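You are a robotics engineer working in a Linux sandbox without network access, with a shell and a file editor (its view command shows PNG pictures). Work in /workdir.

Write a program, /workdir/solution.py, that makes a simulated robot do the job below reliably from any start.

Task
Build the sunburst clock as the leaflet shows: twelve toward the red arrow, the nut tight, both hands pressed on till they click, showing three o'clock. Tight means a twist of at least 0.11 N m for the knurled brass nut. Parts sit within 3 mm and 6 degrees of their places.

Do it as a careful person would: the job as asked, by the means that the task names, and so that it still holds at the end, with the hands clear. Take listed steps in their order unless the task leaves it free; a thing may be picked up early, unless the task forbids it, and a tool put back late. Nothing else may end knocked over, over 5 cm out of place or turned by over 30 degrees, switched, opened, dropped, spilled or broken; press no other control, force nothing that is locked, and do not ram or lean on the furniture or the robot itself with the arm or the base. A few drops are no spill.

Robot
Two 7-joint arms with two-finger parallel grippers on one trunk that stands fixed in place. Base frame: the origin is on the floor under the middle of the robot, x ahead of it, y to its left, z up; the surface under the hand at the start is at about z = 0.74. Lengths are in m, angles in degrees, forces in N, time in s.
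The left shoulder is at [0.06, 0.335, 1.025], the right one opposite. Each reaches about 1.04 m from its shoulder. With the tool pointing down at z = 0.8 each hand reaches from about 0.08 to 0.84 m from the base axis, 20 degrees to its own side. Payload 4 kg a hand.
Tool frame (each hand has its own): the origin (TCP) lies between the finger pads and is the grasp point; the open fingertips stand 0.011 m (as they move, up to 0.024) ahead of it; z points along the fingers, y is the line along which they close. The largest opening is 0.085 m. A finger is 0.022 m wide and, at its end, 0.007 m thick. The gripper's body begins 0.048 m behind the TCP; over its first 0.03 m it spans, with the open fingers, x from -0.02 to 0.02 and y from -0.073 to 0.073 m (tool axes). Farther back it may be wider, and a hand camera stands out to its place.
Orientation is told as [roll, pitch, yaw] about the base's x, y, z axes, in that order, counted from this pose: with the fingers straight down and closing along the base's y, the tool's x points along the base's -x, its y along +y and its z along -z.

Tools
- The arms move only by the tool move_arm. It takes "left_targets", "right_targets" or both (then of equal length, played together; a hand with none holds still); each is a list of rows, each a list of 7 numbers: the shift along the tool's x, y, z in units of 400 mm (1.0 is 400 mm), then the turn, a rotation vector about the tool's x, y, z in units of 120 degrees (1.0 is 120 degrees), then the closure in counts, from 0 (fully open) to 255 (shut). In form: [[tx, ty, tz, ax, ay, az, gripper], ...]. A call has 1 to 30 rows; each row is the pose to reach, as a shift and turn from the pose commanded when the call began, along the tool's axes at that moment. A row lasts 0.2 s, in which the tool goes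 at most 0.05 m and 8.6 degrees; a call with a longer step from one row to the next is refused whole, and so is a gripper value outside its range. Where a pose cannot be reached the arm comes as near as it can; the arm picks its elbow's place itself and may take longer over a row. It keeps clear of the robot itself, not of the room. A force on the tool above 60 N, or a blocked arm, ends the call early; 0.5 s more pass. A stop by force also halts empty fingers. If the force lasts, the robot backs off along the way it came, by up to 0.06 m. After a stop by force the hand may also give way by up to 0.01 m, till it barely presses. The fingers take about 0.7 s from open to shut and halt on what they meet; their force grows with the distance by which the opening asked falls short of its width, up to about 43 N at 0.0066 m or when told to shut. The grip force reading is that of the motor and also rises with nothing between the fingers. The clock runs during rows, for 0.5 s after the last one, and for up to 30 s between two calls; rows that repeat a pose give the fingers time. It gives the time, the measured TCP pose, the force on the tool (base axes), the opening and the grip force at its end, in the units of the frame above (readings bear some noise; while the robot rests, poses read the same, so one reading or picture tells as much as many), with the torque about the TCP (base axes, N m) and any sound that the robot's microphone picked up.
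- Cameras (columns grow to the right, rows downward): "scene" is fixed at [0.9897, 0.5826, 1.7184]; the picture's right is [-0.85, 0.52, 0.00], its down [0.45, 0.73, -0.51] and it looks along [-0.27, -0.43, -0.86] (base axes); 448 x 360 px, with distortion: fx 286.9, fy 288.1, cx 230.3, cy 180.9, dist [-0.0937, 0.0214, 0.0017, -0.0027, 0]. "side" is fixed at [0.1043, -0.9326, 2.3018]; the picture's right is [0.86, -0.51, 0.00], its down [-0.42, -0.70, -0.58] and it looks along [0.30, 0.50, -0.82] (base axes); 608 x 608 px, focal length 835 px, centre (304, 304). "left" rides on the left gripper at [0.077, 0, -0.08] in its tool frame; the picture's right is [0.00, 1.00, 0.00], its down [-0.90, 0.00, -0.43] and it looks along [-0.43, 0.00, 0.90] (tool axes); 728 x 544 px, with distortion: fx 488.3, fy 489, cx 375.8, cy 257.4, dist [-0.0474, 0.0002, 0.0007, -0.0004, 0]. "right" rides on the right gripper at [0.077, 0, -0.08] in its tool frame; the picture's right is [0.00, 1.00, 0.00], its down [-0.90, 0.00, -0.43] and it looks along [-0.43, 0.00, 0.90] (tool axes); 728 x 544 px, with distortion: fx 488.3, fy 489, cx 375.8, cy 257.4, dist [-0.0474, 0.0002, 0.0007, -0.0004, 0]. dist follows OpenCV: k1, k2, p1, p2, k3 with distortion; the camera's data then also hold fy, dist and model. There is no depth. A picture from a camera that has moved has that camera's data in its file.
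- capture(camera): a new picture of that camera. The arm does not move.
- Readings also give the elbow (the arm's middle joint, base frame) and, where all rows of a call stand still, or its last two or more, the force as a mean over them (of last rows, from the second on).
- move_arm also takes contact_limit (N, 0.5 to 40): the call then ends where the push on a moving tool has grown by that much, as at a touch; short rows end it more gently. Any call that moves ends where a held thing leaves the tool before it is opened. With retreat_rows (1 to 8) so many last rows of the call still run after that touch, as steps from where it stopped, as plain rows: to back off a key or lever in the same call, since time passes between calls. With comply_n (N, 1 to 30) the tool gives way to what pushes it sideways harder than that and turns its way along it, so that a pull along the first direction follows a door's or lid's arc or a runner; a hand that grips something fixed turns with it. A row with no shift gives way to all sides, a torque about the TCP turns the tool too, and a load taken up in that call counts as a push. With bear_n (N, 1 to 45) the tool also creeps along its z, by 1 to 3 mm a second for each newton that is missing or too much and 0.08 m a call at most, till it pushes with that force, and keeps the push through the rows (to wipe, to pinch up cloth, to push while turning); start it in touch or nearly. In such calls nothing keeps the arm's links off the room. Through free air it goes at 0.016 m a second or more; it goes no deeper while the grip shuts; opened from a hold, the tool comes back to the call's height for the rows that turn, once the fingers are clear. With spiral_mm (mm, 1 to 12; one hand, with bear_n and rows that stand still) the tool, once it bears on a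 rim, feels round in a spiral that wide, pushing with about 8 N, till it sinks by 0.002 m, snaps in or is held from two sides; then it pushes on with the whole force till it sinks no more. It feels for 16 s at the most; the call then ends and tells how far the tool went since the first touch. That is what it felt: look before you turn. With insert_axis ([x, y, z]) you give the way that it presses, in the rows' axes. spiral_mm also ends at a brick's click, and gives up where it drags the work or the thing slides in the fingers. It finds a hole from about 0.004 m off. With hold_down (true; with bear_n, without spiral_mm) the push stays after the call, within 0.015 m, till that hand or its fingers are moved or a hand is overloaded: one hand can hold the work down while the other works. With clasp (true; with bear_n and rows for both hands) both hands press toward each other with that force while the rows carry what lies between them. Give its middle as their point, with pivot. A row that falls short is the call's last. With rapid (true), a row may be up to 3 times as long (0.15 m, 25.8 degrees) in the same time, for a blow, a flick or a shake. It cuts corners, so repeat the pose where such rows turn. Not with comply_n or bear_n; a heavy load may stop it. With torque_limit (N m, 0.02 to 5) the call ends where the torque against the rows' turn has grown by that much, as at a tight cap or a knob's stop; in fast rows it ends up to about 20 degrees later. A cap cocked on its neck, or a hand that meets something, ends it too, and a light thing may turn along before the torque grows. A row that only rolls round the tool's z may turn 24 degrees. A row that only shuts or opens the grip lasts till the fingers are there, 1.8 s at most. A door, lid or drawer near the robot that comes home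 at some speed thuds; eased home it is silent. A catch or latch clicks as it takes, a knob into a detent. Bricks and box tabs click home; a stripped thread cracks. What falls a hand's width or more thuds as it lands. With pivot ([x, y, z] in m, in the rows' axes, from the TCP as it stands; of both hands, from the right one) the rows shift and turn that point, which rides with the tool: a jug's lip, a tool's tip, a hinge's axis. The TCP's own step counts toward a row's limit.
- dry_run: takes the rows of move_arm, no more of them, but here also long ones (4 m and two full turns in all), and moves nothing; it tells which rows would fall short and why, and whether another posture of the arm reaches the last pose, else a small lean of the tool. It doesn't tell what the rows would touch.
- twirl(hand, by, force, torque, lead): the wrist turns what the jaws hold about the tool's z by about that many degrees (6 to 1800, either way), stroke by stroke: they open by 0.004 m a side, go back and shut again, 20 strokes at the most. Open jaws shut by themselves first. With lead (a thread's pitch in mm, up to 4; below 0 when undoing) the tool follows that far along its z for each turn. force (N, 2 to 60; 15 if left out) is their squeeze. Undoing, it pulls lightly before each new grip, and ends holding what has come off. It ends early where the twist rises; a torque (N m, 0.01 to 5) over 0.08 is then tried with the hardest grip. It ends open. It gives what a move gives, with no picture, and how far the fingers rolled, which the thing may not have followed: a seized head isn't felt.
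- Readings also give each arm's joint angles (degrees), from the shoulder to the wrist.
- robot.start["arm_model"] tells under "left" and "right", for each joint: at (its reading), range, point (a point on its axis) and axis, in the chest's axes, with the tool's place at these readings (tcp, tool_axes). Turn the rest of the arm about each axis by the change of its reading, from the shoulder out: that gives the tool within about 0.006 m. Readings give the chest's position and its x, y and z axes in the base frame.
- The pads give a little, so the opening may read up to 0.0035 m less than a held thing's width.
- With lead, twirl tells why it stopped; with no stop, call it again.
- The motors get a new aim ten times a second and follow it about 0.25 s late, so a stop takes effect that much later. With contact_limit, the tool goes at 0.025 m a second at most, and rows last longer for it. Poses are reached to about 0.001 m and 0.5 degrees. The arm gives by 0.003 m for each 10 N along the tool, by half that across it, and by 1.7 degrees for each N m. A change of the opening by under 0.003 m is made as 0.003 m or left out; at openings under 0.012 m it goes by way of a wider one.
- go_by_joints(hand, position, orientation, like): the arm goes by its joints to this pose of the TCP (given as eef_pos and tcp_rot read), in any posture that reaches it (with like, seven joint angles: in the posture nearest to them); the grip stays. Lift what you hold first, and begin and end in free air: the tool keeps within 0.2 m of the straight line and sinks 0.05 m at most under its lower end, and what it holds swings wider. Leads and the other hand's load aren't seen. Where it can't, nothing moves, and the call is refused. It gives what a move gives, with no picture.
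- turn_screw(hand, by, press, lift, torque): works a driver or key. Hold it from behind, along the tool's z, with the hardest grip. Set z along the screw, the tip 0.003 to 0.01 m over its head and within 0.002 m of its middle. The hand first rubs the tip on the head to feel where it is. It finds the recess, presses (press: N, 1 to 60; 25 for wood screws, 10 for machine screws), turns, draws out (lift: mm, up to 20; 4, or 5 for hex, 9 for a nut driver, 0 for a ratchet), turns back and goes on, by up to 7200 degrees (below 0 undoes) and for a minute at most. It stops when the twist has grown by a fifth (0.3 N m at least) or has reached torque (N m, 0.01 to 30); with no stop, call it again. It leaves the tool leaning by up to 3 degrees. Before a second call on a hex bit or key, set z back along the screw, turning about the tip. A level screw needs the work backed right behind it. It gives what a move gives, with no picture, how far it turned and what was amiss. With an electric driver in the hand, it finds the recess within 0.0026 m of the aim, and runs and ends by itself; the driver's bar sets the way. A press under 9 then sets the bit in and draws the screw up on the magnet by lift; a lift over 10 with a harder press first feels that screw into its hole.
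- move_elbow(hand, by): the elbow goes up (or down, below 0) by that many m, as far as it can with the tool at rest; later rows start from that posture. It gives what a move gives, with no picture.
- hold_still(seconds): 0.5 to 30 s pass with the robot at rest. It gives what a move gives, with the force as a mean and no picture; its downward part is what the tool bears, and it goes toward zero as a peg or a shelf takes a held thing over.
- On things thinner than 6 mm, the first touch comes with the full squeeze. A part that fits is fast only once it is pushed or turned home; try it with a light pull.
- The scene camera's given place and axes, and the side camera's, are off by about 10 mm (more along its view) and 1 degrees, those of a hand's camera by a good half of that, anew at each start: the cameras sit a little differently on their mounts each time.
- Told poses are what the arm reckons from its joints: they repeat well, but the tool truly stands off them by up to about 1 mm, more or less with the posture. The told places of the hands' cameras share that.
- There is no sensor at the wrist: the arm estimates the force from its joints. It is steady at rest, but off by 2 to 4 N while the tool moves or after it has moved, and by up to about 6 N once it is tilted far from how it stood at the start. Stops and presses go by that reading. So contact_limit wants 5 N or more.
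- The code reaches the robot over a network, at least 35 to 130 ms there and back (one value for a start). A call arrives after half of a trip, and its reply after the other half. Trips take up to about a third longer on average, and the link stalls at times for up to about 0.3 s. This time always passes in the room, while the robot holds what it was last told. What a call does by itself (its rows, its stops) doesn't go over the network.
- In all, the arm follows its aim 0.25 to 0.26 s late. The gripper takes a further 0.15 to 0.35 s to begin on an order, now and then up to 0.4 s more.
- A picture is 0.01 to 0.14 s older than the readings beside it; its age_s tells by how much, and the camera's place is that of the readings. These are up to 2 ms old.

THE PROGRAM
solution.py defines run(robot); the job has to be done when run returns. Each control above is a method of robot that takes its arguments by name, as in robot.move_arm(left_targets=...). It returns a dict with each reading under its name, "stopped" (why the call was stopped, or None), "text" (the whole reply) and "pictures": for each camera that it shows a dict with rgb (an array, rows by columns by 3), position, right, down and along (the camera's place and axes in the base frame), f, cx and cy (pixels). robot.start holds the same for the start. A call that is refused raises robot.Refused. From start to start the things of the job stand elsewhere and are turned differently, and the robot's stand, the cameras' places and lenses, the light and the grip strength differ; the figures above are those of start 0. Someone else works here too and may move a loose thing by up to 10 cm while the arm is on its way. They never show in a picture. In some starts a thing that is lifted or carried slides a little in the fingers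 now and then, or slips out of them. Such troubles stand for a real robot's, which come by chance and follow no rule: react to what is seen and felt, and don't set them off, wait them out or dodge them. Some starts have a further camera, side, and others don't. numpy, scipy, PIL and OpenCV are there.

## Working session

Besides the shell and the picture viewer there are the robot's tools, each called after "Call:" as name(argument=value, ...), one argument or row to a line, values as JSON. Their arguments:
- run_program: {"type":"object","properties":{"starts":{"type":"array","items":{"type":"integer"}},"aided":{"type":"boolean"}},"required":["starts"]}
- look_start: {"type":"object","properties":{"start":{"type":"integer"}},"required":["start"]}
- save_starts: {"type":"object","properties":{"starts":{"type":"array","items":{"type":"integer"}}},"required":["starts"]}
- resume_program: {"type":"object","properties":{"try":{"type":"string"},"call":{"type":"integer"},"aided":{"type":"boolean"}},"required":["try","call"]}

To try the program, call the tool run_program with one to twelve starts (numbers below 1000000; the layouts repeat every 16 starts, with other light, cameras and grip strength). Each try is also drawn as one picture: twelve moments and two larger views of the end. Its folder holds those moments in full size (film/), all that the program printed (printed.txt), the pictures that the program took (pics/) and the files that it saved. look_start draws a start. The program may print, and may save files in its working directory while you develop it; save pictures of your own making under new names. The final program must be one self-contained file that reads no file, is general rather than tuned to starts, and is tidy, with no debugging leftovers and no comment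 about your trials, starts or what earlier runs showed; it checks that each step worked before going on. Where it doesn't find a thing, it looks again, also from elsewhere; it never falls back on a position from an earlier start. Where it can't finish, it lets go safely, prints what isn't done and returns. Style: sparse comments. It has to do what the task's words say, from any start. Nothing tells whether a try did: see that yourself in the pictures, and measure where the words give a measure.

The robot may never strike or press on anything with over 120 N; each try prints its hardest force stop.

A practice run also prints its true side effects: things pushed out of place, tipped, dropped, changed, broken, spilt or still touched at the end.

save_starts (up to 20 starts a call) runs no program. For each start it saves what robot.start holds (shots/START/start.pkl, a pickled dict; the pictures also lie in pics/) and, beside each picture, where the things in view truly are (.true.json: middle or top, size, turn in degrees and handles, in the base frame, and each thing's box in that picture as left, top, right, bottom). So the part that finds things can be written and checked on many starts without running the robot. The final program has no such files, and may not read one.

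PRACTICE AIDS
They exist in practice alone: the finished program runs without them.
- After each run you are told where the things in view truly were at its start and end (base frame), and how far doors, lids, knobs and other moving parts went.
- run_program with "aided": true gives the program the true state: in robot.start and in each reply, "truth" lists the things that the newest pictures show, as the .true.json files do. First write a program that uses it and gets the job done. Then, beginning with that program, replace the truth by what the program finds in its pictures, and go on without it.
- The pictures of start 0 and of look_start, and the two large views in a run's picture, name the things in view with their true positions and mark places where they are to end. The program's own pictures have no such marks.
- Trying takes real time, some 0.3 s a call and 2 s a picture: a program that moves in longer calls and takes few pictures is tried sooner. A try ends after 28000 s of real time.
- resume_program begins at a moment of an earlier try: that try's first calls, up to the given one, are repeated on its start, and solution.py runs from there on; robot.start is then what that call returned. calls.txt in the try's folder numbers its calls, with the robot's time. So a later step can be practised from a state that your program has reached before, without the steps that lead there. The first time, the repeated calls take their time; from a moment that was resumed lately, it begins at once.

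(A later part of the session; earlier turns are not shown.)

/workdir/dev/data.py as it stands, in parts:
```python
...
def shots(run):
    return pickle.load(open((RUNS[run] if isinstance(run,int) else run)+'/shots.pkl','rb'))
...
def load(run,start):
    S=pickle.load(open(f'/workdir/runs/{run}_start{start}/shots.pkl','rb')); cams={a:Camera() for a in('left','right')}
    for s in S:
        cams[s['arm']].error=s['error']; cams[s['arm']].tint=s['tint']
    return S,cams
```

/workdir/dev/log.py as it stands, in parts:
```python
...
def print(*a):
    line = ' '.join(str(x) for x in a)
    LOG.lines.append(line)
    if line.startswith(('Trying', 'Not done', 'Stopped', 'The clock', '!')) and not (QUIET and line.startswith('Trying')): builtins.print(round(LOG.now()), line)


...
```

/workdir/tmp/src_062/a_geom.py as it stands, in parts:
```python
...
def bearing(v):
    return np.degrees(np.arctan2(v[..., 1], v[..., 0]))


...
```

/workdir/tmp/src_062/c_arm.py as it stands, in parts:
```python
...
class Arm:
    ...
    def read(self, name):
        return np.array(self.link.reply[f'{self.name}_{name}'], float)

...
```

View /workdir/runs/063_start322/film.png

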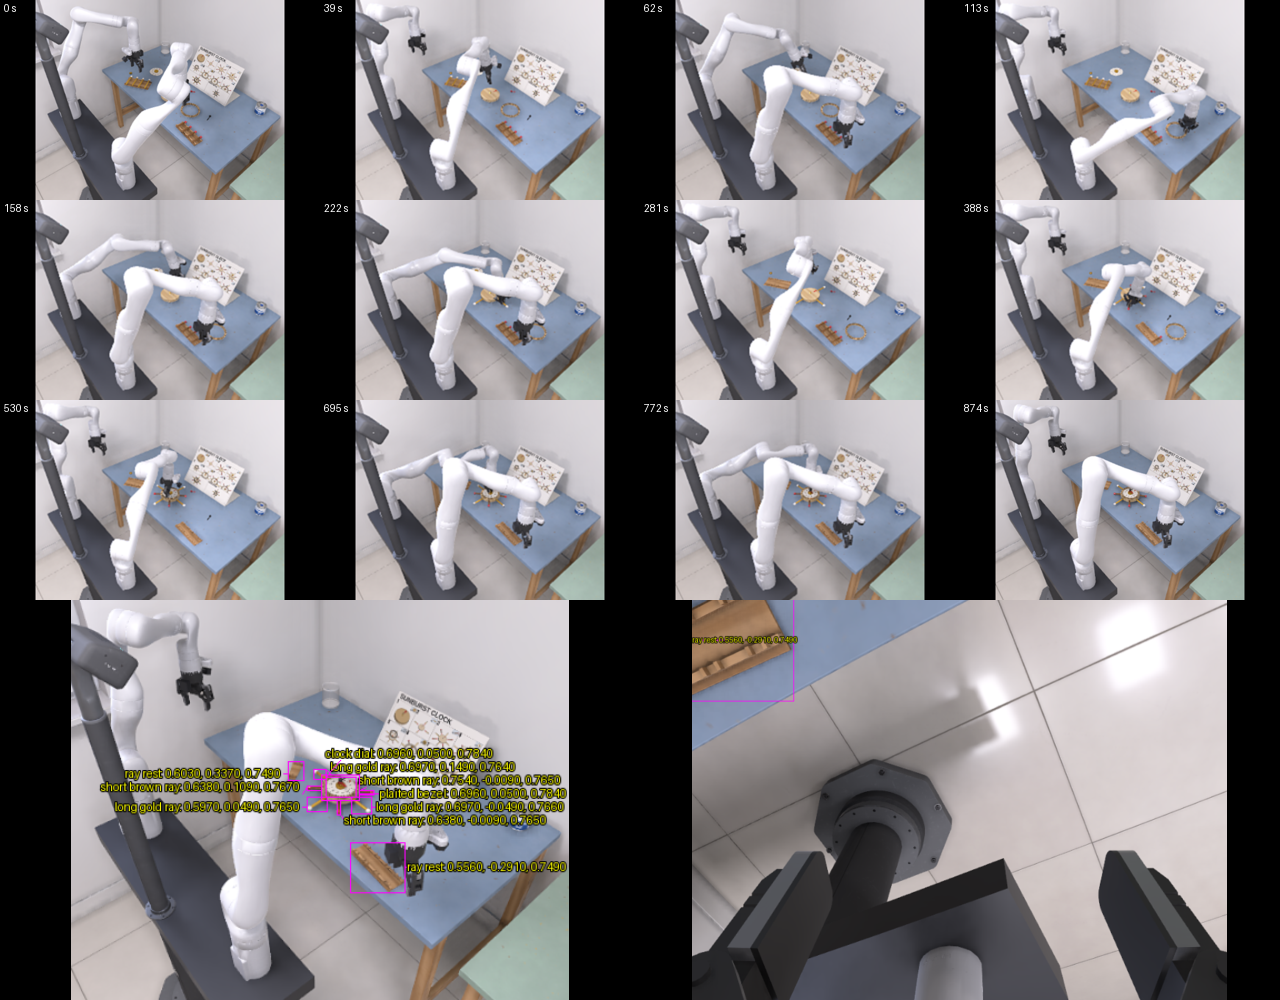

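Call:
run_program(
  starts=[327,328,329,330,331,332,333],
)

```text
start 327: the program ran to its end; ended at 861 s after 471 calls; force stops 0; side effects: none; picture: runs/064_start327/film.png
truly, at the start (base frame, m): long gold ray middle [0.607, 0.392, 0.758], turned -99.0 degrees; long gold ray middle [0.598, 0.341, 0.758], turned -99.0 degrees; long gold ray middle [0.59, 0.289, 0.758], turned -99.0 degrees; long gold ray middle [0.582, 0.238, 0.758], turned -99.0 degrees; short brown ray middle [0.594, -0.172, 0.758], turned -92.0 degrees; short brown ray middle [0.592, -0.224, 0.758], turned -92.0 degrees; short brown ray middle [0.59, -0.276, 0.758], turned -92.0 degrees; short brown ray middle [0.588, -0.328, 0.758], turned -92.0 degrees; clock dial middle [0.815, 0.267, 0.747], turned 46.0 degrees; plaited bezel middle [0.76, -0.41, 0.746], turned -132.0 degrees; knurled brass nut middle [0.748, 0.478, 0.744], turned 168.0 degrees; short red hand middle [0.662, -0.173, 0.744], turned -99.0 degrees; long black hand middle [0.781, -0.094, 0.744], turned 63.0 degrees; ray rest middle [0.592, 0.315, 0.749], turned -99.0 degrees; ray rest middle [0.589, -0.25, 0.749], turned -92.0 degrees; clock hub middle [0.695, 0.05, 0.778], turned -90.0 degrees
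truly, at the end (base frame, m): long gold ray middle [0.697, 0.149, 0.764], turned -2.0 degrees; long gold ray middle [0.697, -0.049, 0.766], turned -179.0 degrees; long gold ray middle [0.597, 0.051, 0.765], turned 88.0 degrees; long gold ray middle [0.795, 0.05, 0.766], turned -90.0 degrees; short brown ray middle [0.755, -0.008, 0.765], turned -134.0 degrees; short brown ray middle [0.755, 0.11, 0.766], turned -46.0 degrees; short brown ray middle [0.637, -0.008, 0.765], turned 137.0 degrees; short brown ray middle [0.638, 0.109, 0.767], turned 43.0 degrees; clock dial middle [0.696, 0.051, 0.784], turned -90.0 degrees; plaited bezel middle [0.697, 0.051, 0.784], turned -120.0 degrees; knurled brass nut middle [0.696, 0.05, 0.795], turned 123.0 degrees; short red hand middle [0.696, 0.037, 0.805], turned -88.0 degrees; long black hand middle [0.717, 0.05, 0.813], turned -91.0 degrees; ray rest middle [0.591, 0.316, 0.749], turned -99.0 degrees; ray rest middle [0.588, -0.25, 0.749], turned -92.0 degrees
The clock is built.

start 328: the program ran to its end; ended at 809 s after 447 calls; force stops 0; side effects: none; picture: runs/064_start328/film.png
truly, at the start (base frame, m): long gold ray middle [0.606, 0.38, 0.758], turned -92.0 degrees; long gold ray middle [0.605, 0.328, 0.758], turned -92.0 degrees; long gold ray middle [0.603, 0.276, 0.758], turned -92.0 degrees; long gold ray middle [0.602, 0.224, 0.758], turned -92.0 degrees; short brown ray middle [0.544, -0.204, 0.758], turned -60.0 degrees; short brown ray middle [0.57, -0.249, 0.758], turned -60.0 degrees; short brown ray middle [0.596, -0.294, 0.758], turned -60.0 degrees; short brown ray middle [0.621, -0.339, 0.758], turned -60.0 degrees; clock dial middle [0.82, 0.216, 0.747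], turned 146.0 degrees; plaited bezel middle [0.781, -0.202, 0.746], turned -41.0 degrees; knurled brass nut middle [0.785, 0.46, 0.744], turned 77.0 degrees; short red hand middle [0.612, -0.071, 0.744], turned 105.0 degrees; long black hand middle [0.715, -0.348, 0.744], turned 39.0 degrees; ray rest middle [0.58, -0.273, 0.749], turned -60.0 degrees; ray rest middle [0.601, 0.302, 0.749], turned -92.0 degrees; clock hub middle [0.695, 0.05, 0.778], turned -90.0 degrees
truly, at the end (base frame, m): long gold ray middle [0.697, -0.049, 0.766], turned -179.0 degrees; long gold ray middle [0.697, 0.148, 0.764], turned -3.0 degrees; long gold ray middle [0.597, 0.05, 0.765], turned 88.0 degrees; long gold ray middle [0.795, 0.048, 0.766], turned -91.0 degrees; short brown ray middle [0.755, 0.107, 0.766], turned -47.0 degrees; short brown ray middle [0.636, -0.009, 0.765], turned 132.0 degrees; short brown ray middle [0.754, -0.01, 0.765], turned -138.0 degrees; short brown ray middle [0.638, 0.109, 0.767], turned 45.0 degrees; clock dial middle [0.696, 0.049, 0.784], turned -90.0 degrees; plaited bezel middle [0.695, 0.048, 0.784], turned -60.0 degrees; knurled brass nut middle [0.696, 0.049, 0.795], turned -44.0 degrees; short red hand middle [0.696, 0.036, 0.805], turned -91.0 degrees; long black hand middle [0.717, 0.049, 0.813], turned -91.0 degrees; ray rest middle [0.601, 0.301, 0.749], turned -92.0 degrees; ray rest middle [0.578, -0.271, 0.749], turned -60.0 degrees
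The clock is built.

start 329: the program ran to its end; ended at 839 s after 474 calls; force stops 0; side effects: none; picture: runs/064_start329/film.png
truly, at the start (base frame, m): long gold ray middle [0.627, 0.393, 0.758], turned -103.0 degrees; long gold ray middle [0.615, 0.342, 0.758], turned -103.0 degrees; long gold ray middle [0.603, 0.291, 0.758], turned -103.0 degrees; long gold ray middle [0.591, 0.241, 0.758], turned -103.0 degrees; short brown ray middle [0.533, -0.101, 0.758], turned -90.0 degrees; short brown ray middle [0.533, -0.153, 0.758], turned -90.0 degrees; short brown ray middle [0.532, -0.205, 0.758], turned -90.0 degrees; short brown ray middle [0.532, -0.257, 0.758], turned -90.0 degrees; clock dial middle [0.793, 0.206, 0.747], turned -171.0 degrees; plaited bezel middle [0.774, -0.174, 0.746], turned -61.0 degrees; knurled brass nut middle [0.829, 0.298, 0.744], turned 89.0 degrees; short red hand middle [0.524, -0.031, 0.744], turned 102.0 degrees; long black hand middle [0.629, -0.432, 0.744], turned -118.0 degrees; ray rest middle [0.607, 0.317, 0.749], turned -103.0 degrees; ray rest middle [0.53, -0.179, 0.749], turned -90.0 degrees; clock hub middle [0.695, 0.05, 0.778], turned -90.0 degrees
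truly, at the end (base frame, m): long gold ray middle [0.697, 0.149, 0.764], turned -1.0 degrees; long gold ray middle [0.697, -0.049, 0.766], turned -177.0 degrees; long gold ray middle [0.597, 0.048, 0.765], turned 93.0 degrees; long gold ray middle [0.795, 0.05, 0.766], turned -89.0 degrees; short brown ray middle [0.755, 0.108, 0.766], turned -46.0 degrees; short brown ray middle [0.637, -0.009, 0.765], turned 135.0 degrees; short brown ray middle [0.755, -0.009, 0.765], turned -135.0 degrees; short brown ray middle [0.638, 0.108, 0.767], turned 44.0 degrees; clock dial middle [0.696, 0.05, 0.784], turned -89.0 degrees; plaited bezel middle [0.696, 0.049, 0.784], turned -18.0 degrees; knurled brass nut middle [0.696, 0.05, 0.795], turned -22.0 degrees; short red hand middle [0.696, 0.036, 0.805], turned -89.0 degrees; long black hand middle [0.717, 0.049, 0.813], turned -91.0 degrees; ray rest middle [0.606, 0.318, 0.749], turned -104.0 degrees
Trying again: the grip missed (nut)
The clock is built.

start 330: the program ran to its end; ended at 837 s after 469 calls; force stops 0; side effects: none; picture: runs/064_start330/film.png
truly, at the start (base frame, m): long gold ray middle [0.656, 0.345, 0.758], turned -97.0 degrees; long gold ray middle [0.649, 0.293, 0.758], turned -97.0 degrees; long gold ray middle [0.643, 0.242, 0.758], turned -97.0 degrees; long gold ray middle [0.637, 0.19, 0.758], turned -97.0 degrees; short brown ray middle [0.568, -0.275, 0.758], turned -91.0 degrees; short brown ray middle [0.568, -0.327, 0.758], turned -91.0 degrees; short brown ray middle [0.567, -0.379, 0.758], turned -91.0 degrees; short brown ray middle [0.566, -0.431, 0.758], turned -91.0 degrees; clock dial middle [0.867, 0.168, 0.747], turned 164.0 degrees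; plaited bezel middle [0.743, -0.273, 0.746], turned 9.0 degrees; knurled brass nut middle [0.816, 0.04, 0.744], turned 41.0 degrees; short red hand middle [0.613, -0.492, 0.744], turned 145.0 degrees; long black hand middle [0.585, -0.189, 0.744], turned 34.0 degrees; ray rest middle [0.565, -0.353, 0.749], turned -91.0 degrees; clock hub middle [0.695, -0.05, 0.778], turned -90.0 degrees; ray rest middle [0.644, 0.268, 0.749], turned -97.0 degrees
truly, at the end (base frame, m): long gold ray middle [0.694, 0.049, 0.764], turned 1.0 degrees; long gold ray middle [0.597, -0.051, 0.765], turned 91.0 degrees; long gold ray middle [0.697, -0.148, 0.766], turned -178.0 degrees; long gold ray middle [0.795, -0.048, 0.766], turned -88.0 degrees; short brown ray middle [0.755, -0.108, 0.765], turned -132.0 degrees; short brown ray middle [0.754, 0.01, 0.766], turned -43.0 degrees; short brown ray middle [0.636, -0.108, 0.765], turned 132.0 degrees; short brown ray middle [0.636, 0.008, 0.767], turned 49.0 degrees; clock dial middle [0.695, -0.05, 0.784], turned -90.0 degrees; plaited bezel middle [0.695, -0.05, 0.784], turned 84.0 degrees; knurled brass nut middle [0.696, -0.05, 0.795], turned 44.0 degrees; short red hand middle [0.695, -0.063, 0.805], turned -91.0 degrees; long black hand middle [0.717, -0.049, 0.813], turned -88.0 degrees; ray rest middle [0.564, -0.352, 0.749], turned -91.0 degrees; ray rest middle [0.643, 0.267, 0.749], turned -97.0 degrees
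The clock is built.

start 331: the program ran to its end; ended at 824 s after 462 calls; force stops 0; side effects: none; picture: runs/064_start331/film.png
truly, at the start (base frame, m): long gold ray middle [0.623, 0.567, 0.758], turned -74.0 degrees; long gold ray middle [0.638, 0.517, 0.758], turned -74.0 degrees; long gold ray middle [0.652, 0.467, 0.758], turned -74.0 degrees; long gold ray middle [0.667, 0.417, 0.758], turned -74.0 degrees; short brown ray middle [0.614, -0.081, 0.758], turned -98.0 degrees; short brown ray middle [0.607, -0.133, 0.758], turned -98.0 degrees; short brown ray middle [0.6, -0.184, 0.758], turned -98.0 degrees; short brown ray middle [0.593, -0.236, 0.758], turned -98.0 degrees; clock dial middle [0.873, 0.335, 0.747], turned -147.0 degrees; plaited bezel middle [0.874, -0.142, 0.746], turned 70.0 degrees; knurled brass nut middle [0.583, 0.265, 0.744], turned -58.0 degrees; short red hand middle [0.686, 0.011, 0.744], turned -106.0 degrees; long black hand middle [0.758, -0.319, 0.744], turned -126.0 degrees; ray rest middle [0.601, -0.158, 0.749], turned -98.0 degrees
truly, at the end (base frame, m): long gold ray middle [0.845, 0.15, 0.766], turned -89.0 degrees; long gold ray middle [0.746, 0.249, 0.764], turned -2.0 degrees; long gold ray middle [0.747, 0.051, 0.766], turned -179.0 degrees; long gold ray middle [0.647, 0.15, 0.765], turned 91.0 degrees; short brown ray middle [0.805, 0.091, 0.765], turned -135.0 degrees; short brown ray middle [0.688, 0.209, 0.767], turned 45.0 degrees; short brown ray middle [0.804, 0.209, 0.766], turned -44.0 degrees; short brown ray middle [0.688, 0.09, 0.765], turned 136.0 degrees; clock dial middle [0.747, 0.15, 0.784], turned -90.0 degrees; plaited bezel middle [0.746, 0.15,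 0.784], turned 98.0 degrees; knurled brass nut middle [0.746, 0.15, 0.795], turned -129.0 degrees; short red hand middle [0.746, 0.136, 0.805], turned -89.0 degrees; long black hand middle [0.767, 0.149, 0.813], turned -91.0 degrees; ray rest middle [0.642, 0.491, 0.749], turned -73.0 degrees
Trying again: a part slid in the fingers (nut)
The clock is built.

start 332: the program ran to its end; ended at 798 s after 446 calls; force stops 0; side effects: none; picture: runs/064_start332/film.png
truly, at the start (base frame, m): long gold ray middle [0.632, 0.383, 0.758], turned -101.0 degrees; long gold ray middle [0.622, 0.332, 0.758], turned -101.0 degrees; long gold ray middle [0.613, 0.281, 0.758], turned -101.0 degrees; long gold ray middle [0.603, 0.23, 0.758], turned -101.0 degrees; short brown ray middle [0.551, -0.222, 0.758], turned -87.0 degrees; short brown ray middle [0.554, -0.274, 0.758], turned -87.0 degrees; short brown ray middle [0.557, -0.326, 0.758], turned -87.0 degrees; short brown ray middle [0.56, -0.378, 0.758], turned -87.0 degrees; clock dial middle [0.837, 0.348, 0.747], turned 176.0 degrees; plaited bezel middle [0.749, -0.224, 0.746], turned -72.0 degrees; knurled brass nut middle [0.861, 0.456, 0.744], turned -154.0 degrees; short red hand middle [0.569, -0.016, 0.744], turned -132.0 degrees; long black hand middle [0.705, -0.056, 0.744], turned -111.0 degrees; ray rest middle [0.615, 0.307, 0.749], turned -101.0 degrees; ray rest middle [0.553, -0.3, 0.749], turned -87.0 degrees; clock hub middle [0.695, 0.05, 0.778], turned -90.0 degrees
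truly, at the end (base frame, m): long gold ray middle [0.696, -0.049, 0.766], turned -179.0 degrees; long gold ray middle [0.696, 0.148, 0.764], turned -1.0 degrees; long gold ray middle [0.596, 0.05, 0.765], turned 90.0 degrees; long gold ray middle [0.794, 0.049, 0.766], turned -89.0 degrees; short brown ray middle [0.754, 0.108, 0.766], turned -43.0 degrees; short brown ray middle [0.638, 0.109, 0.767], turned 42.0 degrees; short brown ray middle [0.754, -0.009, 0.765], turned -134.0 degrees; short brown ray middle [0.637, -0.009, 0.765], turned 137.0 degrees; clock dial middle [0.696, 0.049, 0.784], turned -89.0 degrees; plaited bezel middle [0.697, 0.05, 0.784], turned -40.0 degrees; knurled brass nut middle [0.695, 0.049, 0.795], turned 84.0 degrees; short red hand middle [0.696, 0.036, 0.805], turned -89.0 degrees; long black hand middle [0.717, 0.05, 0.813], turned -90.0 degrees; ray rest middle [0.552, -0.301, 0.749], turned -87.0 degrees; ray rest middle [0.614, 0.306, 0.749], turned -101.0 degrees
The clock is built.

start 333: the program ran to its end; ended at 1130 s after 624 calls; force stops 0; side effects: none; picture: runs/064_start333/film.png
truly, at the start (base frame, m): long gold ray middle [0.621, 0.37, 0.758], turned -87.0 degrees; long gold ray middle [0.624, 0.318, 0.758], turned -87.0 degrees; long gold ray middle [0.627, 0.266, 0.758], turned -87.0 degrees; long gold ray middle [0.63, 0.214, 0.758], turned -87.0 degrees; short brown ray middle [0.579, -0.062, 0.758], turned -80.0 degrees; short brown ray middle [0.588, -0.113, 0.758], turned -80.0 degrees; short brown ray middle [0.597, -0.165, 0.758], turned -80.0 degrees; short brown ray middle [0.606, -0.216, 0.758], turned -80.0 degrees; clock dial middle [0.789, 0.215, 0.747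], turned 122.0 degrees; plaited bezel middle [0.788, -0.199, 0.746], turned -150.0 degrees; knurled brass nut middle [0.575, 0.469, 0.744], turned 101.0 degrees; short red hand middle [0.673, -0.463, 0.744], turned 35.0 degrees; long black hand middle [0.8, -0.358, 0.744], turned -26.0 degrees; ray rest middle [0.59, -0.14, 0.749], turned -80.0 degrees; ray rest middle [0.623, 0.292, 0.749], turned -87.0 degrees; clock hub middle [0.695, 0.05, 0.778], turned -90.0 degrees
truly, at the end (base frame, m): long gold ray middle [0.696, 0.148, 0.764], turned -2.0 degrees; long gold ray middle [0.695, -0.049, 0.766], turned 178.0 degrees; long gold ray middle [0.597, 0.048, 0.765], turned 92.0 degrees; long gold ray middle [0.795, 0.049, 0.766], turned -90.0 degrees; short brown ray middle [0.755, 0.108, 0.766], turned -45.0 degrees; short brown ray middle [0.754, -0.01, 0.765], turned -140.0 degrees; short brown ray middle [0.638, 0.109, 0.767], turned 45.0 degrees; short brown ray middle [0.637, -0.009, 0.765], turned 131.0 degrees; clock dial middle [0.696, 0.05, 0.784], turned -90.0 degrees; plaited bezel middle [0.695, 0.051, 0.784], turned -162.0 degrees; knurled brass nut middle [0.696, 0.049, 0.795], turned -127.0 degrees; short red hand middle [0.696, 0.036, 0.805], turned -89.0 degrees; long black hand middle [0.717, 0.049, 0.813], turned -91.0 degrees; ray rest middle [0.622, 0.291, 0.749], turned -86.0 degrees
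Trying again: a part slipped from the fingers (short red hand)
Trying again: a part slipped from the fingers (short red hand)
Trying again: a part slipped from the fingers (long black hand)
The clock is built.
```

```bash
cd /workdir; ls start0 start0/pics runs/064_start333; cat shots/0/pics/000_left.true.json | head -c 1500; echo; cat runs/064_start333/printed.txt
```

```text
runs/064_start333:
calls.txt
film
film.png
pics
printed.txt
solution.py

start0:
pics

start0/pics:
000_left.json
000_left.png
000_right.json
000_right.png
000_scene.json
000_scene.png
000_side.json
000_side.png
{"time_s": 0.0, "things": [{"name": "long gold ray", "centre": [0.709, 0.273, 0.758], "size": [0.016, 0.016, 0.113], "yaw": -84.0, "tilt": 90, "foot_top_z": [0.749, 0.766], "box": [509, 311, 529, 426]}, {"name": "long gold ray", "centre": [0.715, 0.222, 0.758], "size": [0.016, 0.016, 0.113], "yaw": -84.0, "tilt": 90, "foot_top_z": [0.749, 0.766], "box": [449, 317, 469, 430]}, {"name": "long gold ray", "centre": [0.72, 0.17, 0.758], "size": [0.016, 0.016, 0.113], "yaw": -84.0, "tilt": 90, "foot_top_z": [0.749, 0.766], "box": [385, 323, 411, 436]}, {"name": "long gold ray", "centre": [0.725, 0.118, 0.758], "size": [0.016, 0.016, 0.113], "yaw": -84.0, "tilt": 90, "foot_top_z": [0.749, 0.766], "box": [320, 330, 353, 441]}, {"name": "short brown ray", "centre": [0.598, -0.279, 0.758], "size": [0.016, 0.016, 0.081], "yaw": -74.0, "tilt": 90, "foot_top_z": [0.749, 0.766]}, {"name": "short brown ray", "centre": [0.612, -0.329, 0.758], "size": [0.016, 0.016, 0.081], "yaw": -74.0, "tilt": 90, "foot_top_z": [0.749, 0.766]}, {"name": "short brown ray", "centre": [0.626, -0.379, 0.758], "size": [0.016, 0.016, 0.081], "yaw": -74.0, "tilt": 90, "foot_top_z": [0.749, 0.766]}, {"name": "short brown ray",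 "centre": [0.64, -0.429, 0.758], "size": [0.016, 0.016, 0.081], "yaw": -74.0, "tilt": 90, "foot_top_z": [0.749, 0.766]}, {"name": "clock dial", "centre": [0.871, 0.425, 0.747], "size": [0.112, 0.112, 0.013], "yaw": -131.0, "tilt": 0, "foot_top_z": [0.74, 0.753], "box": [677, 447, 691, 461]}, 
Trying again: a part slipped from the fingers (short red hand)
Trying again: a part slipped from the fingers (short red hand)
Trying again: a part slipped from the fingers (long black hand)
The clock is built.
```

View /workdir/runs/064_start333/film.png

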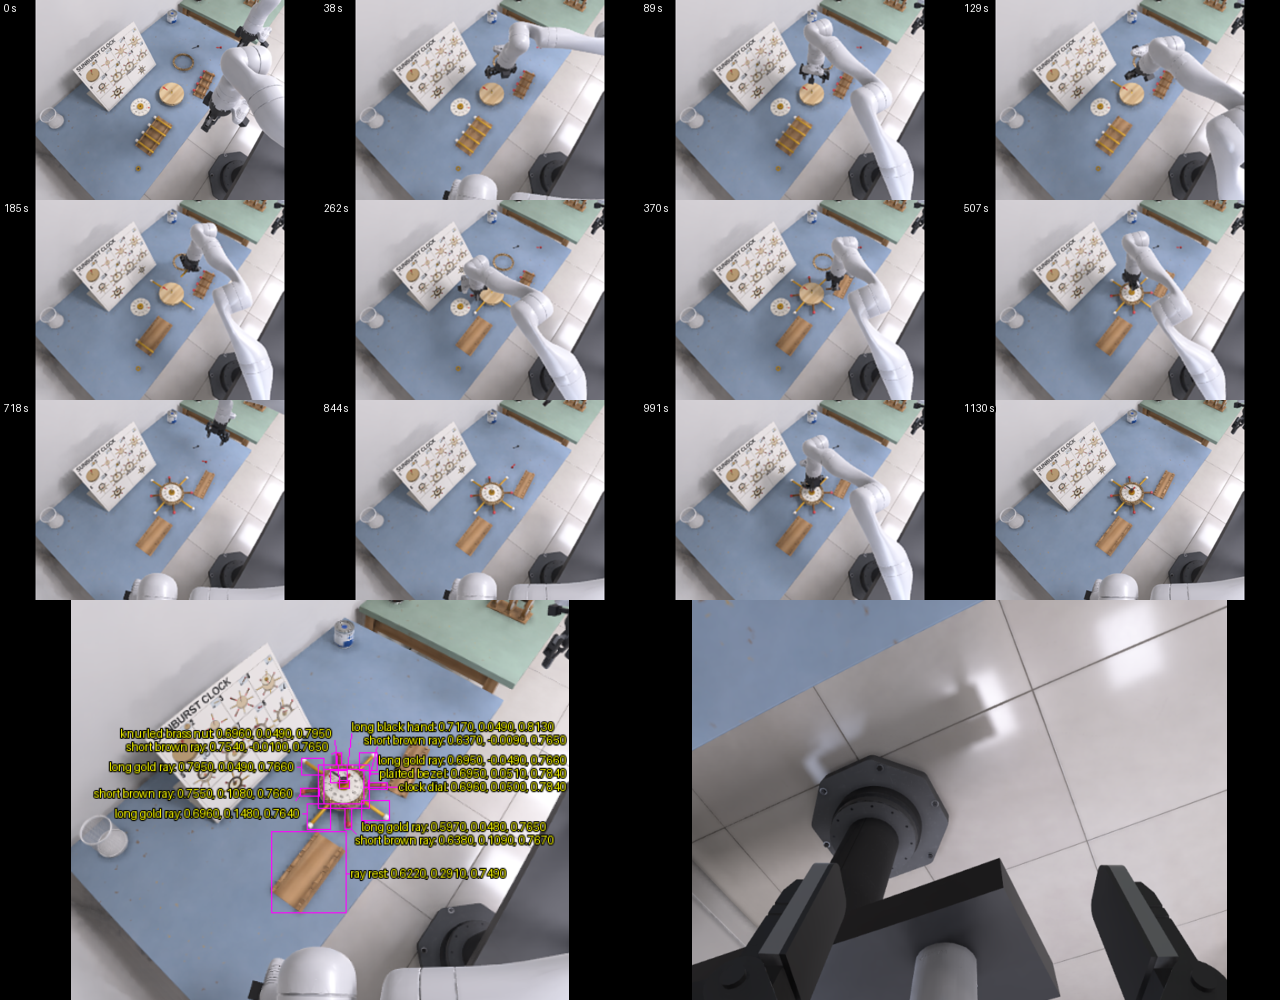

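View /workdir/start0/pics/000_side.png

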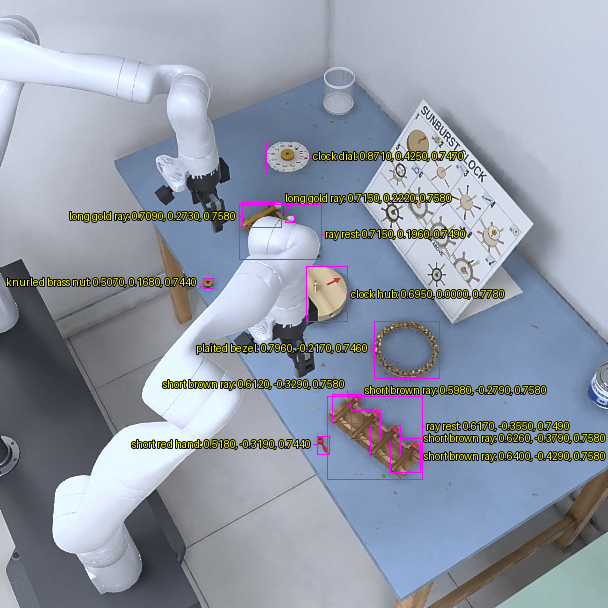

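```bash
cd /workdir; ls runs | head -30 | tr '\n' ' '; echo; for r in 006 007 008 009 010 011 012 013; do echo "== $r"; head -c 900 runs/${r}_start*/printed.txt; echo; done
```

```text
002_start9 003_start0 004_start0 005_start0 005_start3 006_start3 007_start3 008_start3 009_start3 010_start3 011_start3 012_start3 013_start3 014_start3 015_start3 016_start3 017_start3 018_start3 019_start3 020_start0 020_start3 021_start3 022_start1 022_start10 022_start11 022_start12 022_start14 022_start15 022_start2 022_start4 
== 006
grip t 12.5 [0.564, 0.2015, 0.774] [-0.2, 0.0, 178.2] F [-0.2, 0.2, -1.0] M [0.07, -0.03, -0.04] o 0.0107 37.0 J [22, 47, 12, 91, -12, 44, -2]  
pre t 23.1 [0.6949, 0.1407, 0.7851] [-0.2, -0.1, -89.9] F [0.2, -0.9, 0.2] M [0.14, 0.11, -0.1] o 0.0107 36.9 J [28, 65, 33, 51, -32, 71, -92]  
0 -2.0 [ 0.6 -0.1  0.1]  
1 0.0 [ 0.8 -0.9 -0.5]  
2 2.2 [ 0.7  0.5 -1.1]  
3 4.5 [ 0.8  0.6 -1.2]  
4 6.4 [ 0.9 -0.2 -1. ]  
5 8.1 [-0.2 -0.2 -1.6]  
6 10.4 [ 0.2  0.5 -1.2]  
7 12.3 [0.8 0.9 0.3]  
8 14.0 [-0.1 -0.4 -0.3]  
9 16.1 [ 0.  -0.5  0.1]  
10 18.3 [-0.1 -0.6 -0.2]  
11 19.8 [ 0.5  0.2 -0.5]  
12 22.1 [ 0.8 -0.3 -1.5]  
13 24.0 [ 0.8 -0.3 -0.9]  
14 26.2 [ 1.  -0.6 -1.6]  
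15 28.4 [0.3 0.1 0.1]  
16 29.5 [ 0.2  1.7 -0.1]  
17 29.6 [-0.9  3.8  0.6]  
18 29.6 [-0.9  5.6  0.9]  
in t 45.4 [0.6953, 0.1069, 0.7846] [-0.2, 0.1, -89.9] F [-0.9, 5.6, 0.9] M [0.09, 0.17, -0.07] o 0.0107 37.1 J [30, 67
== 007
over t 35.1 [0.693, -0.0354, 0.8059] [-4.9, -12.0, 90.6] F [0.7, 2.1, 1.3] M [-0.36, 0.11, 0.02] o 0.0 29.8 J [26, 60, 12, 55, -24, 59, -99]  
hold t 37.7 [0.6958, -0.0328, 0.8032] [-5.2, -11.7, 90.4] F [-10.8, -6.3, 27.4] M [-0.71, 0.37, -0.11] o 0.0 29.8 J [26, 60, 13, 54, -24, 59, -99]  
    [('long g', [0.695, 0.102, 0.768], 0.0, 90), ('clock ', [0.696, 0.0, 0.778], -90.0, 0)]
0 27.0 [ 1.3  0.7 -1.5] [-10.7, -6.3, 27.1]  []
1 28.8 [ 0.3 -0.3 -0.7] [-10.7, -6.2, 27.1]  []
2 29.0 [0.3 2.6 0.6] [-10.6, -6.4, 27.1]  []
3 29.1 [0.4 3.9 0.3] [-10.6, -6.3, 27.1]  []
4 29.1 [0.4 5.9 1.3] [-10.6, -6.3, 27.1]  []
5 29.2 [-0.4  6.9  0.2] [-10.6, -6.4, 27.0]  []
6 29.3 [-0.6  9.   1.3] [-10.5, -6.5, 27.0]  []
7 29.6 [-0.7 10.   2.8] [-11.4, -7.5, 27.4]  []
8 29.6 [-2.6 11.9  3.5] [-11.3, -7.3, 27.5]  []
9 29.8 [-2.5 13.3  3.5] [-11.4, -7.5, 27.5]  []
10 29.9 [-2.5 14.5  4. ] [-11.3, -7.5, 27.4] 
== 008
over t 35.0 [0.6726, -0.0008, 0.8066] [-0.2, -14.2, 90.3] F [0.6, 1.0, 0.6] M [-0.1, 0.17, 0.19] o 0.0 29.8 J [26, 62, 11, 50, -26, 65, -101]  
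hold t 37.5 [0.6748, 0.0015, 0.8035] [-0.5, -13.5, 90.1] F [-15.7, -13.9, 38.3] M [-0.77, 0.54, -0.02] o 0.0 27.5 J [27, 63, 12, 49, -25, 65, -102]  
    [('long g', [0.695, 0.102, 0.768], 0.0, 90), ('clock ', [0.696, 0.0, 0.778], -90.0, 0)]
0 27.9 [ 2.3  1.5 -1.8] [-15.7, -13.8, 38.3]  []
1 29.1 [ 0.7  4.6 -0.8] [-15.5, -13.8, 38.2]  []
2 29.2 [0.4 8.4 0.7] [-15.6, -13.9, 38.3]  []
3 29.3 [ 0.  12.3  1.1] [-15.4, -13.9, 38.1]  []
4 29.4 [-1.2 17.1  1.5] [-15.0, -13.8, 38.0]  []
5 29.5 [-1.7 19.9  1.6] [-14.9, -13.9, 37.9]  []
6 29.7 [-2.9 22.8  2.3] [-14.9, -13.8, 37.9]  []
7 29.9 [-4.1 26.   2. ] [-14.8, -13.9, 37.9]  []
8 30.6 [-5.5 28.7  1.8] [-14.8, -13.9, 37.9]  []
9 31.5 [-4.4 29.7  1. ] [-14.9, -13.8, 37.9]  []
10 32.3 [-4.7 29.6  1.2] [-
== 009
90 depth 29.5 [-1.1, 5.9, 1.7] []
relax 29.5 [0.1, 2.9, -0.1]
    [('lo', [0.695, 0.098, 0.764], 0.0, 94), ('cl', [0.695, -0.001, 0.778], -90.0, 0)]
-90 depth 29.4 [0.2, -5.8, 0.3] []
relax 28.6 [0.1, -3.6, -0.3]
    [('lo', [0.694, -0.098, 0.766], 179.0, 92), ('lo', [0.694, 0.099, 0.764], 1.0, 95), ('cl', [0.695, 0.001, 0.778], -90.0, 0)]
-45 depth 28.8 [3.6, -2.8, 1.0] []
relax 28.7 [1.2, -0.8, 1.0]
    [('lo', [0.693, -0.098, 0.766], 179.0, 92), ('lo', [0.693, 0.099, 0.764], 2.0, 95), ('sh', [0.753, -0.058, 0.765], -136.0, 95), ('cl', [0.694, 0.001, 0.778], -90.0, 0)]
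135 depth 30.5 [-3.0, 3.7, 1.2] []
rolled 30.6 [-3.2, 4.8, 1.2] [-0.47, 0.17, -0.34]
relax 30.5 [-0.8, 2.3, 0.8]
    [('lo', [0.695, -0.1, 0.766], 179.0, 92), ('lo', [0.695, 0.098, 0.764], 2.0, 95), ('sh', [0.755, -0.059, 0.765], -136.0, 95), ('sh', [0.638, 0.058, 0.767], 46.0, 92), ('cl', [0.696, -0.001, 0.778], -90.0, 
== 010
90 depth 29.5 [0.4, 3.2, 0.0] []
relax 29.5 [0.9, 2.5, -0.7]
    [('lo', [0.695, 0.098, 0.764], 0.0, 94), ('cl', [0.695, -0.001, 0.778], -90.0, 0)]
0 [0.695, 0.098, 0.764] 94 0.0 [0.752, 0.777]
10 [0.695, 0.098, 0.764] 94 0.0 [0.751, 0.777]
20 [0.695, 0.098, 0.764] 94 -1.0 [0.75, 0.779]
30 [0.696, 0.098, 0.764] 95 -3.0 [0.748, 0.78]
40 [0.695, 0.098, 0.764] 94 -4.0 [0.749, 0.78]
50 [0.695, 0.098, 0.764] 94 -5.0 [0.749, 0.78]
60 [0.695, 0.098, 0.764] 94 -8.0 [0.749, 0.779]
70 [0.694, 0.098, 0.764] 94 -9.0 [0.75, 0.779]
80 [0.694, 0.098, 0.764] 95 -23.0 [0.75, 0.778]
90 [0.695, 0.098, 0.764] 94 -48.0 [0.751, 0.777]
0 [0.597, 0.0, 0.765] 93 90.0 [0.754, 0.777]
10 [0.597, 0.0, 0.765] 94 89.0 [0.752, 0.778]
20 [0.597, 0.001, 0.765] 93 89.0 [0.752, 0.779]
30 [0.597, 0.001, 0.765] 94 87.0 [0.75, 0.78]
40 [0.597, 0.0, 0.765] 93 87.0 [0.751, 0.78]
50 [0.597, 0.0, 0.765] 93 87.0 [0.751, 0.78]
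60 [
== 011
grip t 15.1 [0.7829, 0.2058, 0.7689] [0.2, 5.4, 180.0] F [1.3, -0.2, 0.4] M [0.02, 0.3, 0.04] o 0.0348 36.4 J [13, 72, 11, 33, -10, 71, -7]  
above t 19.3 [0.693, -0.0001, 0.8491] [0.4, 5.0, 164.0] F [1.3, 0.4, -0.6] M [0.0, 0.21, 0.06] o 0.0348 37.1 J [31, 64, 11, 36, -9, 76, -8]  
dial down t 21.9 [0.6936, -0.0001, 0.8069] [0.1, 5.1, 164.0] F [-0.1, 0.9, 4.2] M [-0.12, 0.24, -0.06] o 0.0348 36.8 J [31, 66, 10, 40, -9, 70, -8]  
[ 0.0007 -0.0001 -0.    ]
    clock dial [0.696, 0.0, 0.785] -90.0 0 [0.778, 0.791]
grip t 38.7 [0.6519, -0.3124, 0.7686] [-0.4, -0.2, 120.1] F [0.4, 0.5, 0.7] M [-0.25, 0.18, 0.0] o 0.0133 36.7 J [9, 55, 15, 74, -16, 53, -51]  
above t 44.4 [0.6402, -0.0316, 0.8668] [-0.2, -0.1, 120.1] F [1.0, 0.2, 0.8] M [-0.19, 0.17, 0.06] o 0.0133 37.4 J [33, 56, 16, 50, -14, 75, -80]  
    plaited bezel [0.695, -0.001, 0.844] -178.0 0 [0.837, 0.851]
bezel down t 47.7 [0.640
== 012
[{'name': 'knurled brass nut', 'centre': [0.695, 0.0, 0.795], 'size': [0.024, 0.024, 0.008], 'yaw': -77.0, 'tilt': 0, 'foot_top_z': [0.791, 0.799]}]
twirl t 258.9 [0.6949, -0.0004, 0.8184] [0.7, 0.0, 164.6] F [1.1, -1.7, -0.3] M [0.28, 0.22, -0.02] o 0.0352 0.1 J [28, 72, 2, 22, -3, 86, -11] the twist at the wrist rose to the torque asked for fingers rolled: 12.0 | strokes: 2 | stopped: the twist at the wrist rose to the torque asked for
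    knurled brass nut [0.695, 0.0, 0.795] -92.0 0 None
    clock dial [0.696, 0.0, 0.784] -89.0 0 None
    clock hub [0.695, 0.0, 0.778] -88.0 0 None
twirl t 270.7 [0.6948, -0.0004, 0.8185] [0.6, 0.1, 155.4] F [1.1, -0.9, -0.5] M [0.25, 0.19, -0.09] o 0.0352 0.1 J [27, 73, 2, 22, -2, 86, -2] the twist at the wrist rose to the torque asked for fingers rolled: 2.0 | strokes: 2 | stopped: the twist at the wrist rose to the torque asked for
    knurled brass
== 013
176.1 -0.01 [0.3, -2.7, -0.3] [(-81.0, [0.695, 0.0]), (-91.0, [0.695, 0.0])]  
172.0 -0.05 [1.8, -1.2, -0.5] [(-85.0, [0.695, 0.0]), (-91.0, [0.695, 0.0])]  
168.2 0.05 [3.4, -2.3, 0.5] [(-88.0, [0.695, 0.0]), (-92.0, [0.695, 0.0])]  
164.3 0.07 [3.2, -2.2, 0.8] [(-92.0, [0.695, 0.0]), (-92.0, [0.695, 0.0])]  
160.2 0.16 [1.4, -0.6, 0.1] [(-95.0, [0.695, 0.0]), (-92.0, [0.695, 0.0])]  
156.2 0.17 [2.2, -2.2, -0.4] [(-99.0, [0.695, 0.0]), (-92.0, [0.695, 0.0])]  
152.3 0.22 [1.5, -1.6, 0.3] [(-101.0, [0.695, 0.0]), (-92.0, [0.695, 0.0])]  
148.5 0.3 [0.0, -0.8, -0.4] [(-104.0, [0.695, 0.0]), (-92.0, [0.695, 0.0])]  
144.3 0.34 [1.1, -0.7, 0.5] [(-107.0, [0.695, 0.0]), (-92.0, [0.695, 0.0])]  
140.4 0.32 [0.0, -1.8, -0.1] [(-109.0, [0.695, 0.0]), (-92.0, [0.695, 0.0])]  
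136.2 0.28 [-0.2, -0.7, 0.4] [(-109.0, [0.695, 0.0]), (-92.0, [0.695, 0.0])]  
132.3 0.19 [0.6, -1.0, 0.3] [(-109.0, [0.
```

```bash
cd /workdir; cat > tmp/h13.py <<'E'
exec(open('/workdir/dev/data.py').read())
R=collections.defaultdict(list)
for p in sorted(glob.glob('/workdir/runs/02[02]_start*')):
    S=pickle.load(open(p+'/shots.pkl','rb'))
    for s in S[-12:]:
        tr=s.get('truth') or []
        hub=[t for t in tr if 'hub' in t['name'] or ('dial' in t['name'] and t['centre'][2]>0.77)]
        if not hub: continue
        c=np.array(hub[0]['centre'])*1000
        for t in tr:
            if 'ray' in t['name'] and 'rest' not in t['name'] and t['centre'][2]>0.762:
                d=np.array(t['centre'])*1000-c
                if norm(d[:2])<110: R[int(round(bearing(d)/45))*45%360].append([norm(d[:2]),t['centre'][2]*1000,t['tilt'],*np.array(t['foot_top_z'])*1000])
for k in sorted(R):
    a=np.array(R[k]); print(k,len(a),a.mean(0),a.min(0),a.max(0))
E
python3 tmp/h13.py
```

```text
0 156 [ 98.69 766.    93.   754.   778.  ] [ 98. 766.  93. 754. 778.] [100.02 766.    93.   754.   778.  ]
45 156 [ 83.01 766.    93.96 754.   777.96] [ 82.02 766.    93.   753.   777.  ] [ 85.59 766.    94.   756.   778.  ]
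90 156 [ 99.14 764.    95.   750.   778.  ] [ 98. 764.  95. 750. 778.] [100.02 764.    95.   750.   778.  ]
135 156 [ 83.13 767.    93.   755.   778.  ] [ 81.34 767.    93.   755.   778.  ] [ 84.15 767.    93.   755.   778.  ]
180 156 [ 99.23 765.    94.   751.69 778.  ] [ 98.01 765.    94.   751.   778.  ] [100.02 765.    94.   752.   778.  ]
225 156 [ 83.34 765.    95.   752.6  778.  ] [ 82.02 765.    95.   752.   778.  ] [ 84.86 765.    95.   753.   778.  ]
270 156 [ 98.84 766.    92.   755.   778.  ] [ 97.01 766.    92.   755.   778.  ] [100.02 766.    92.   755.   778.  ]
315 156 [ 83.04 765.    94.92 752.67 778.08] [ 82.02 765.    94.   751.   777.  ] [ 84.9 765.   95.  754.  780. ]
```

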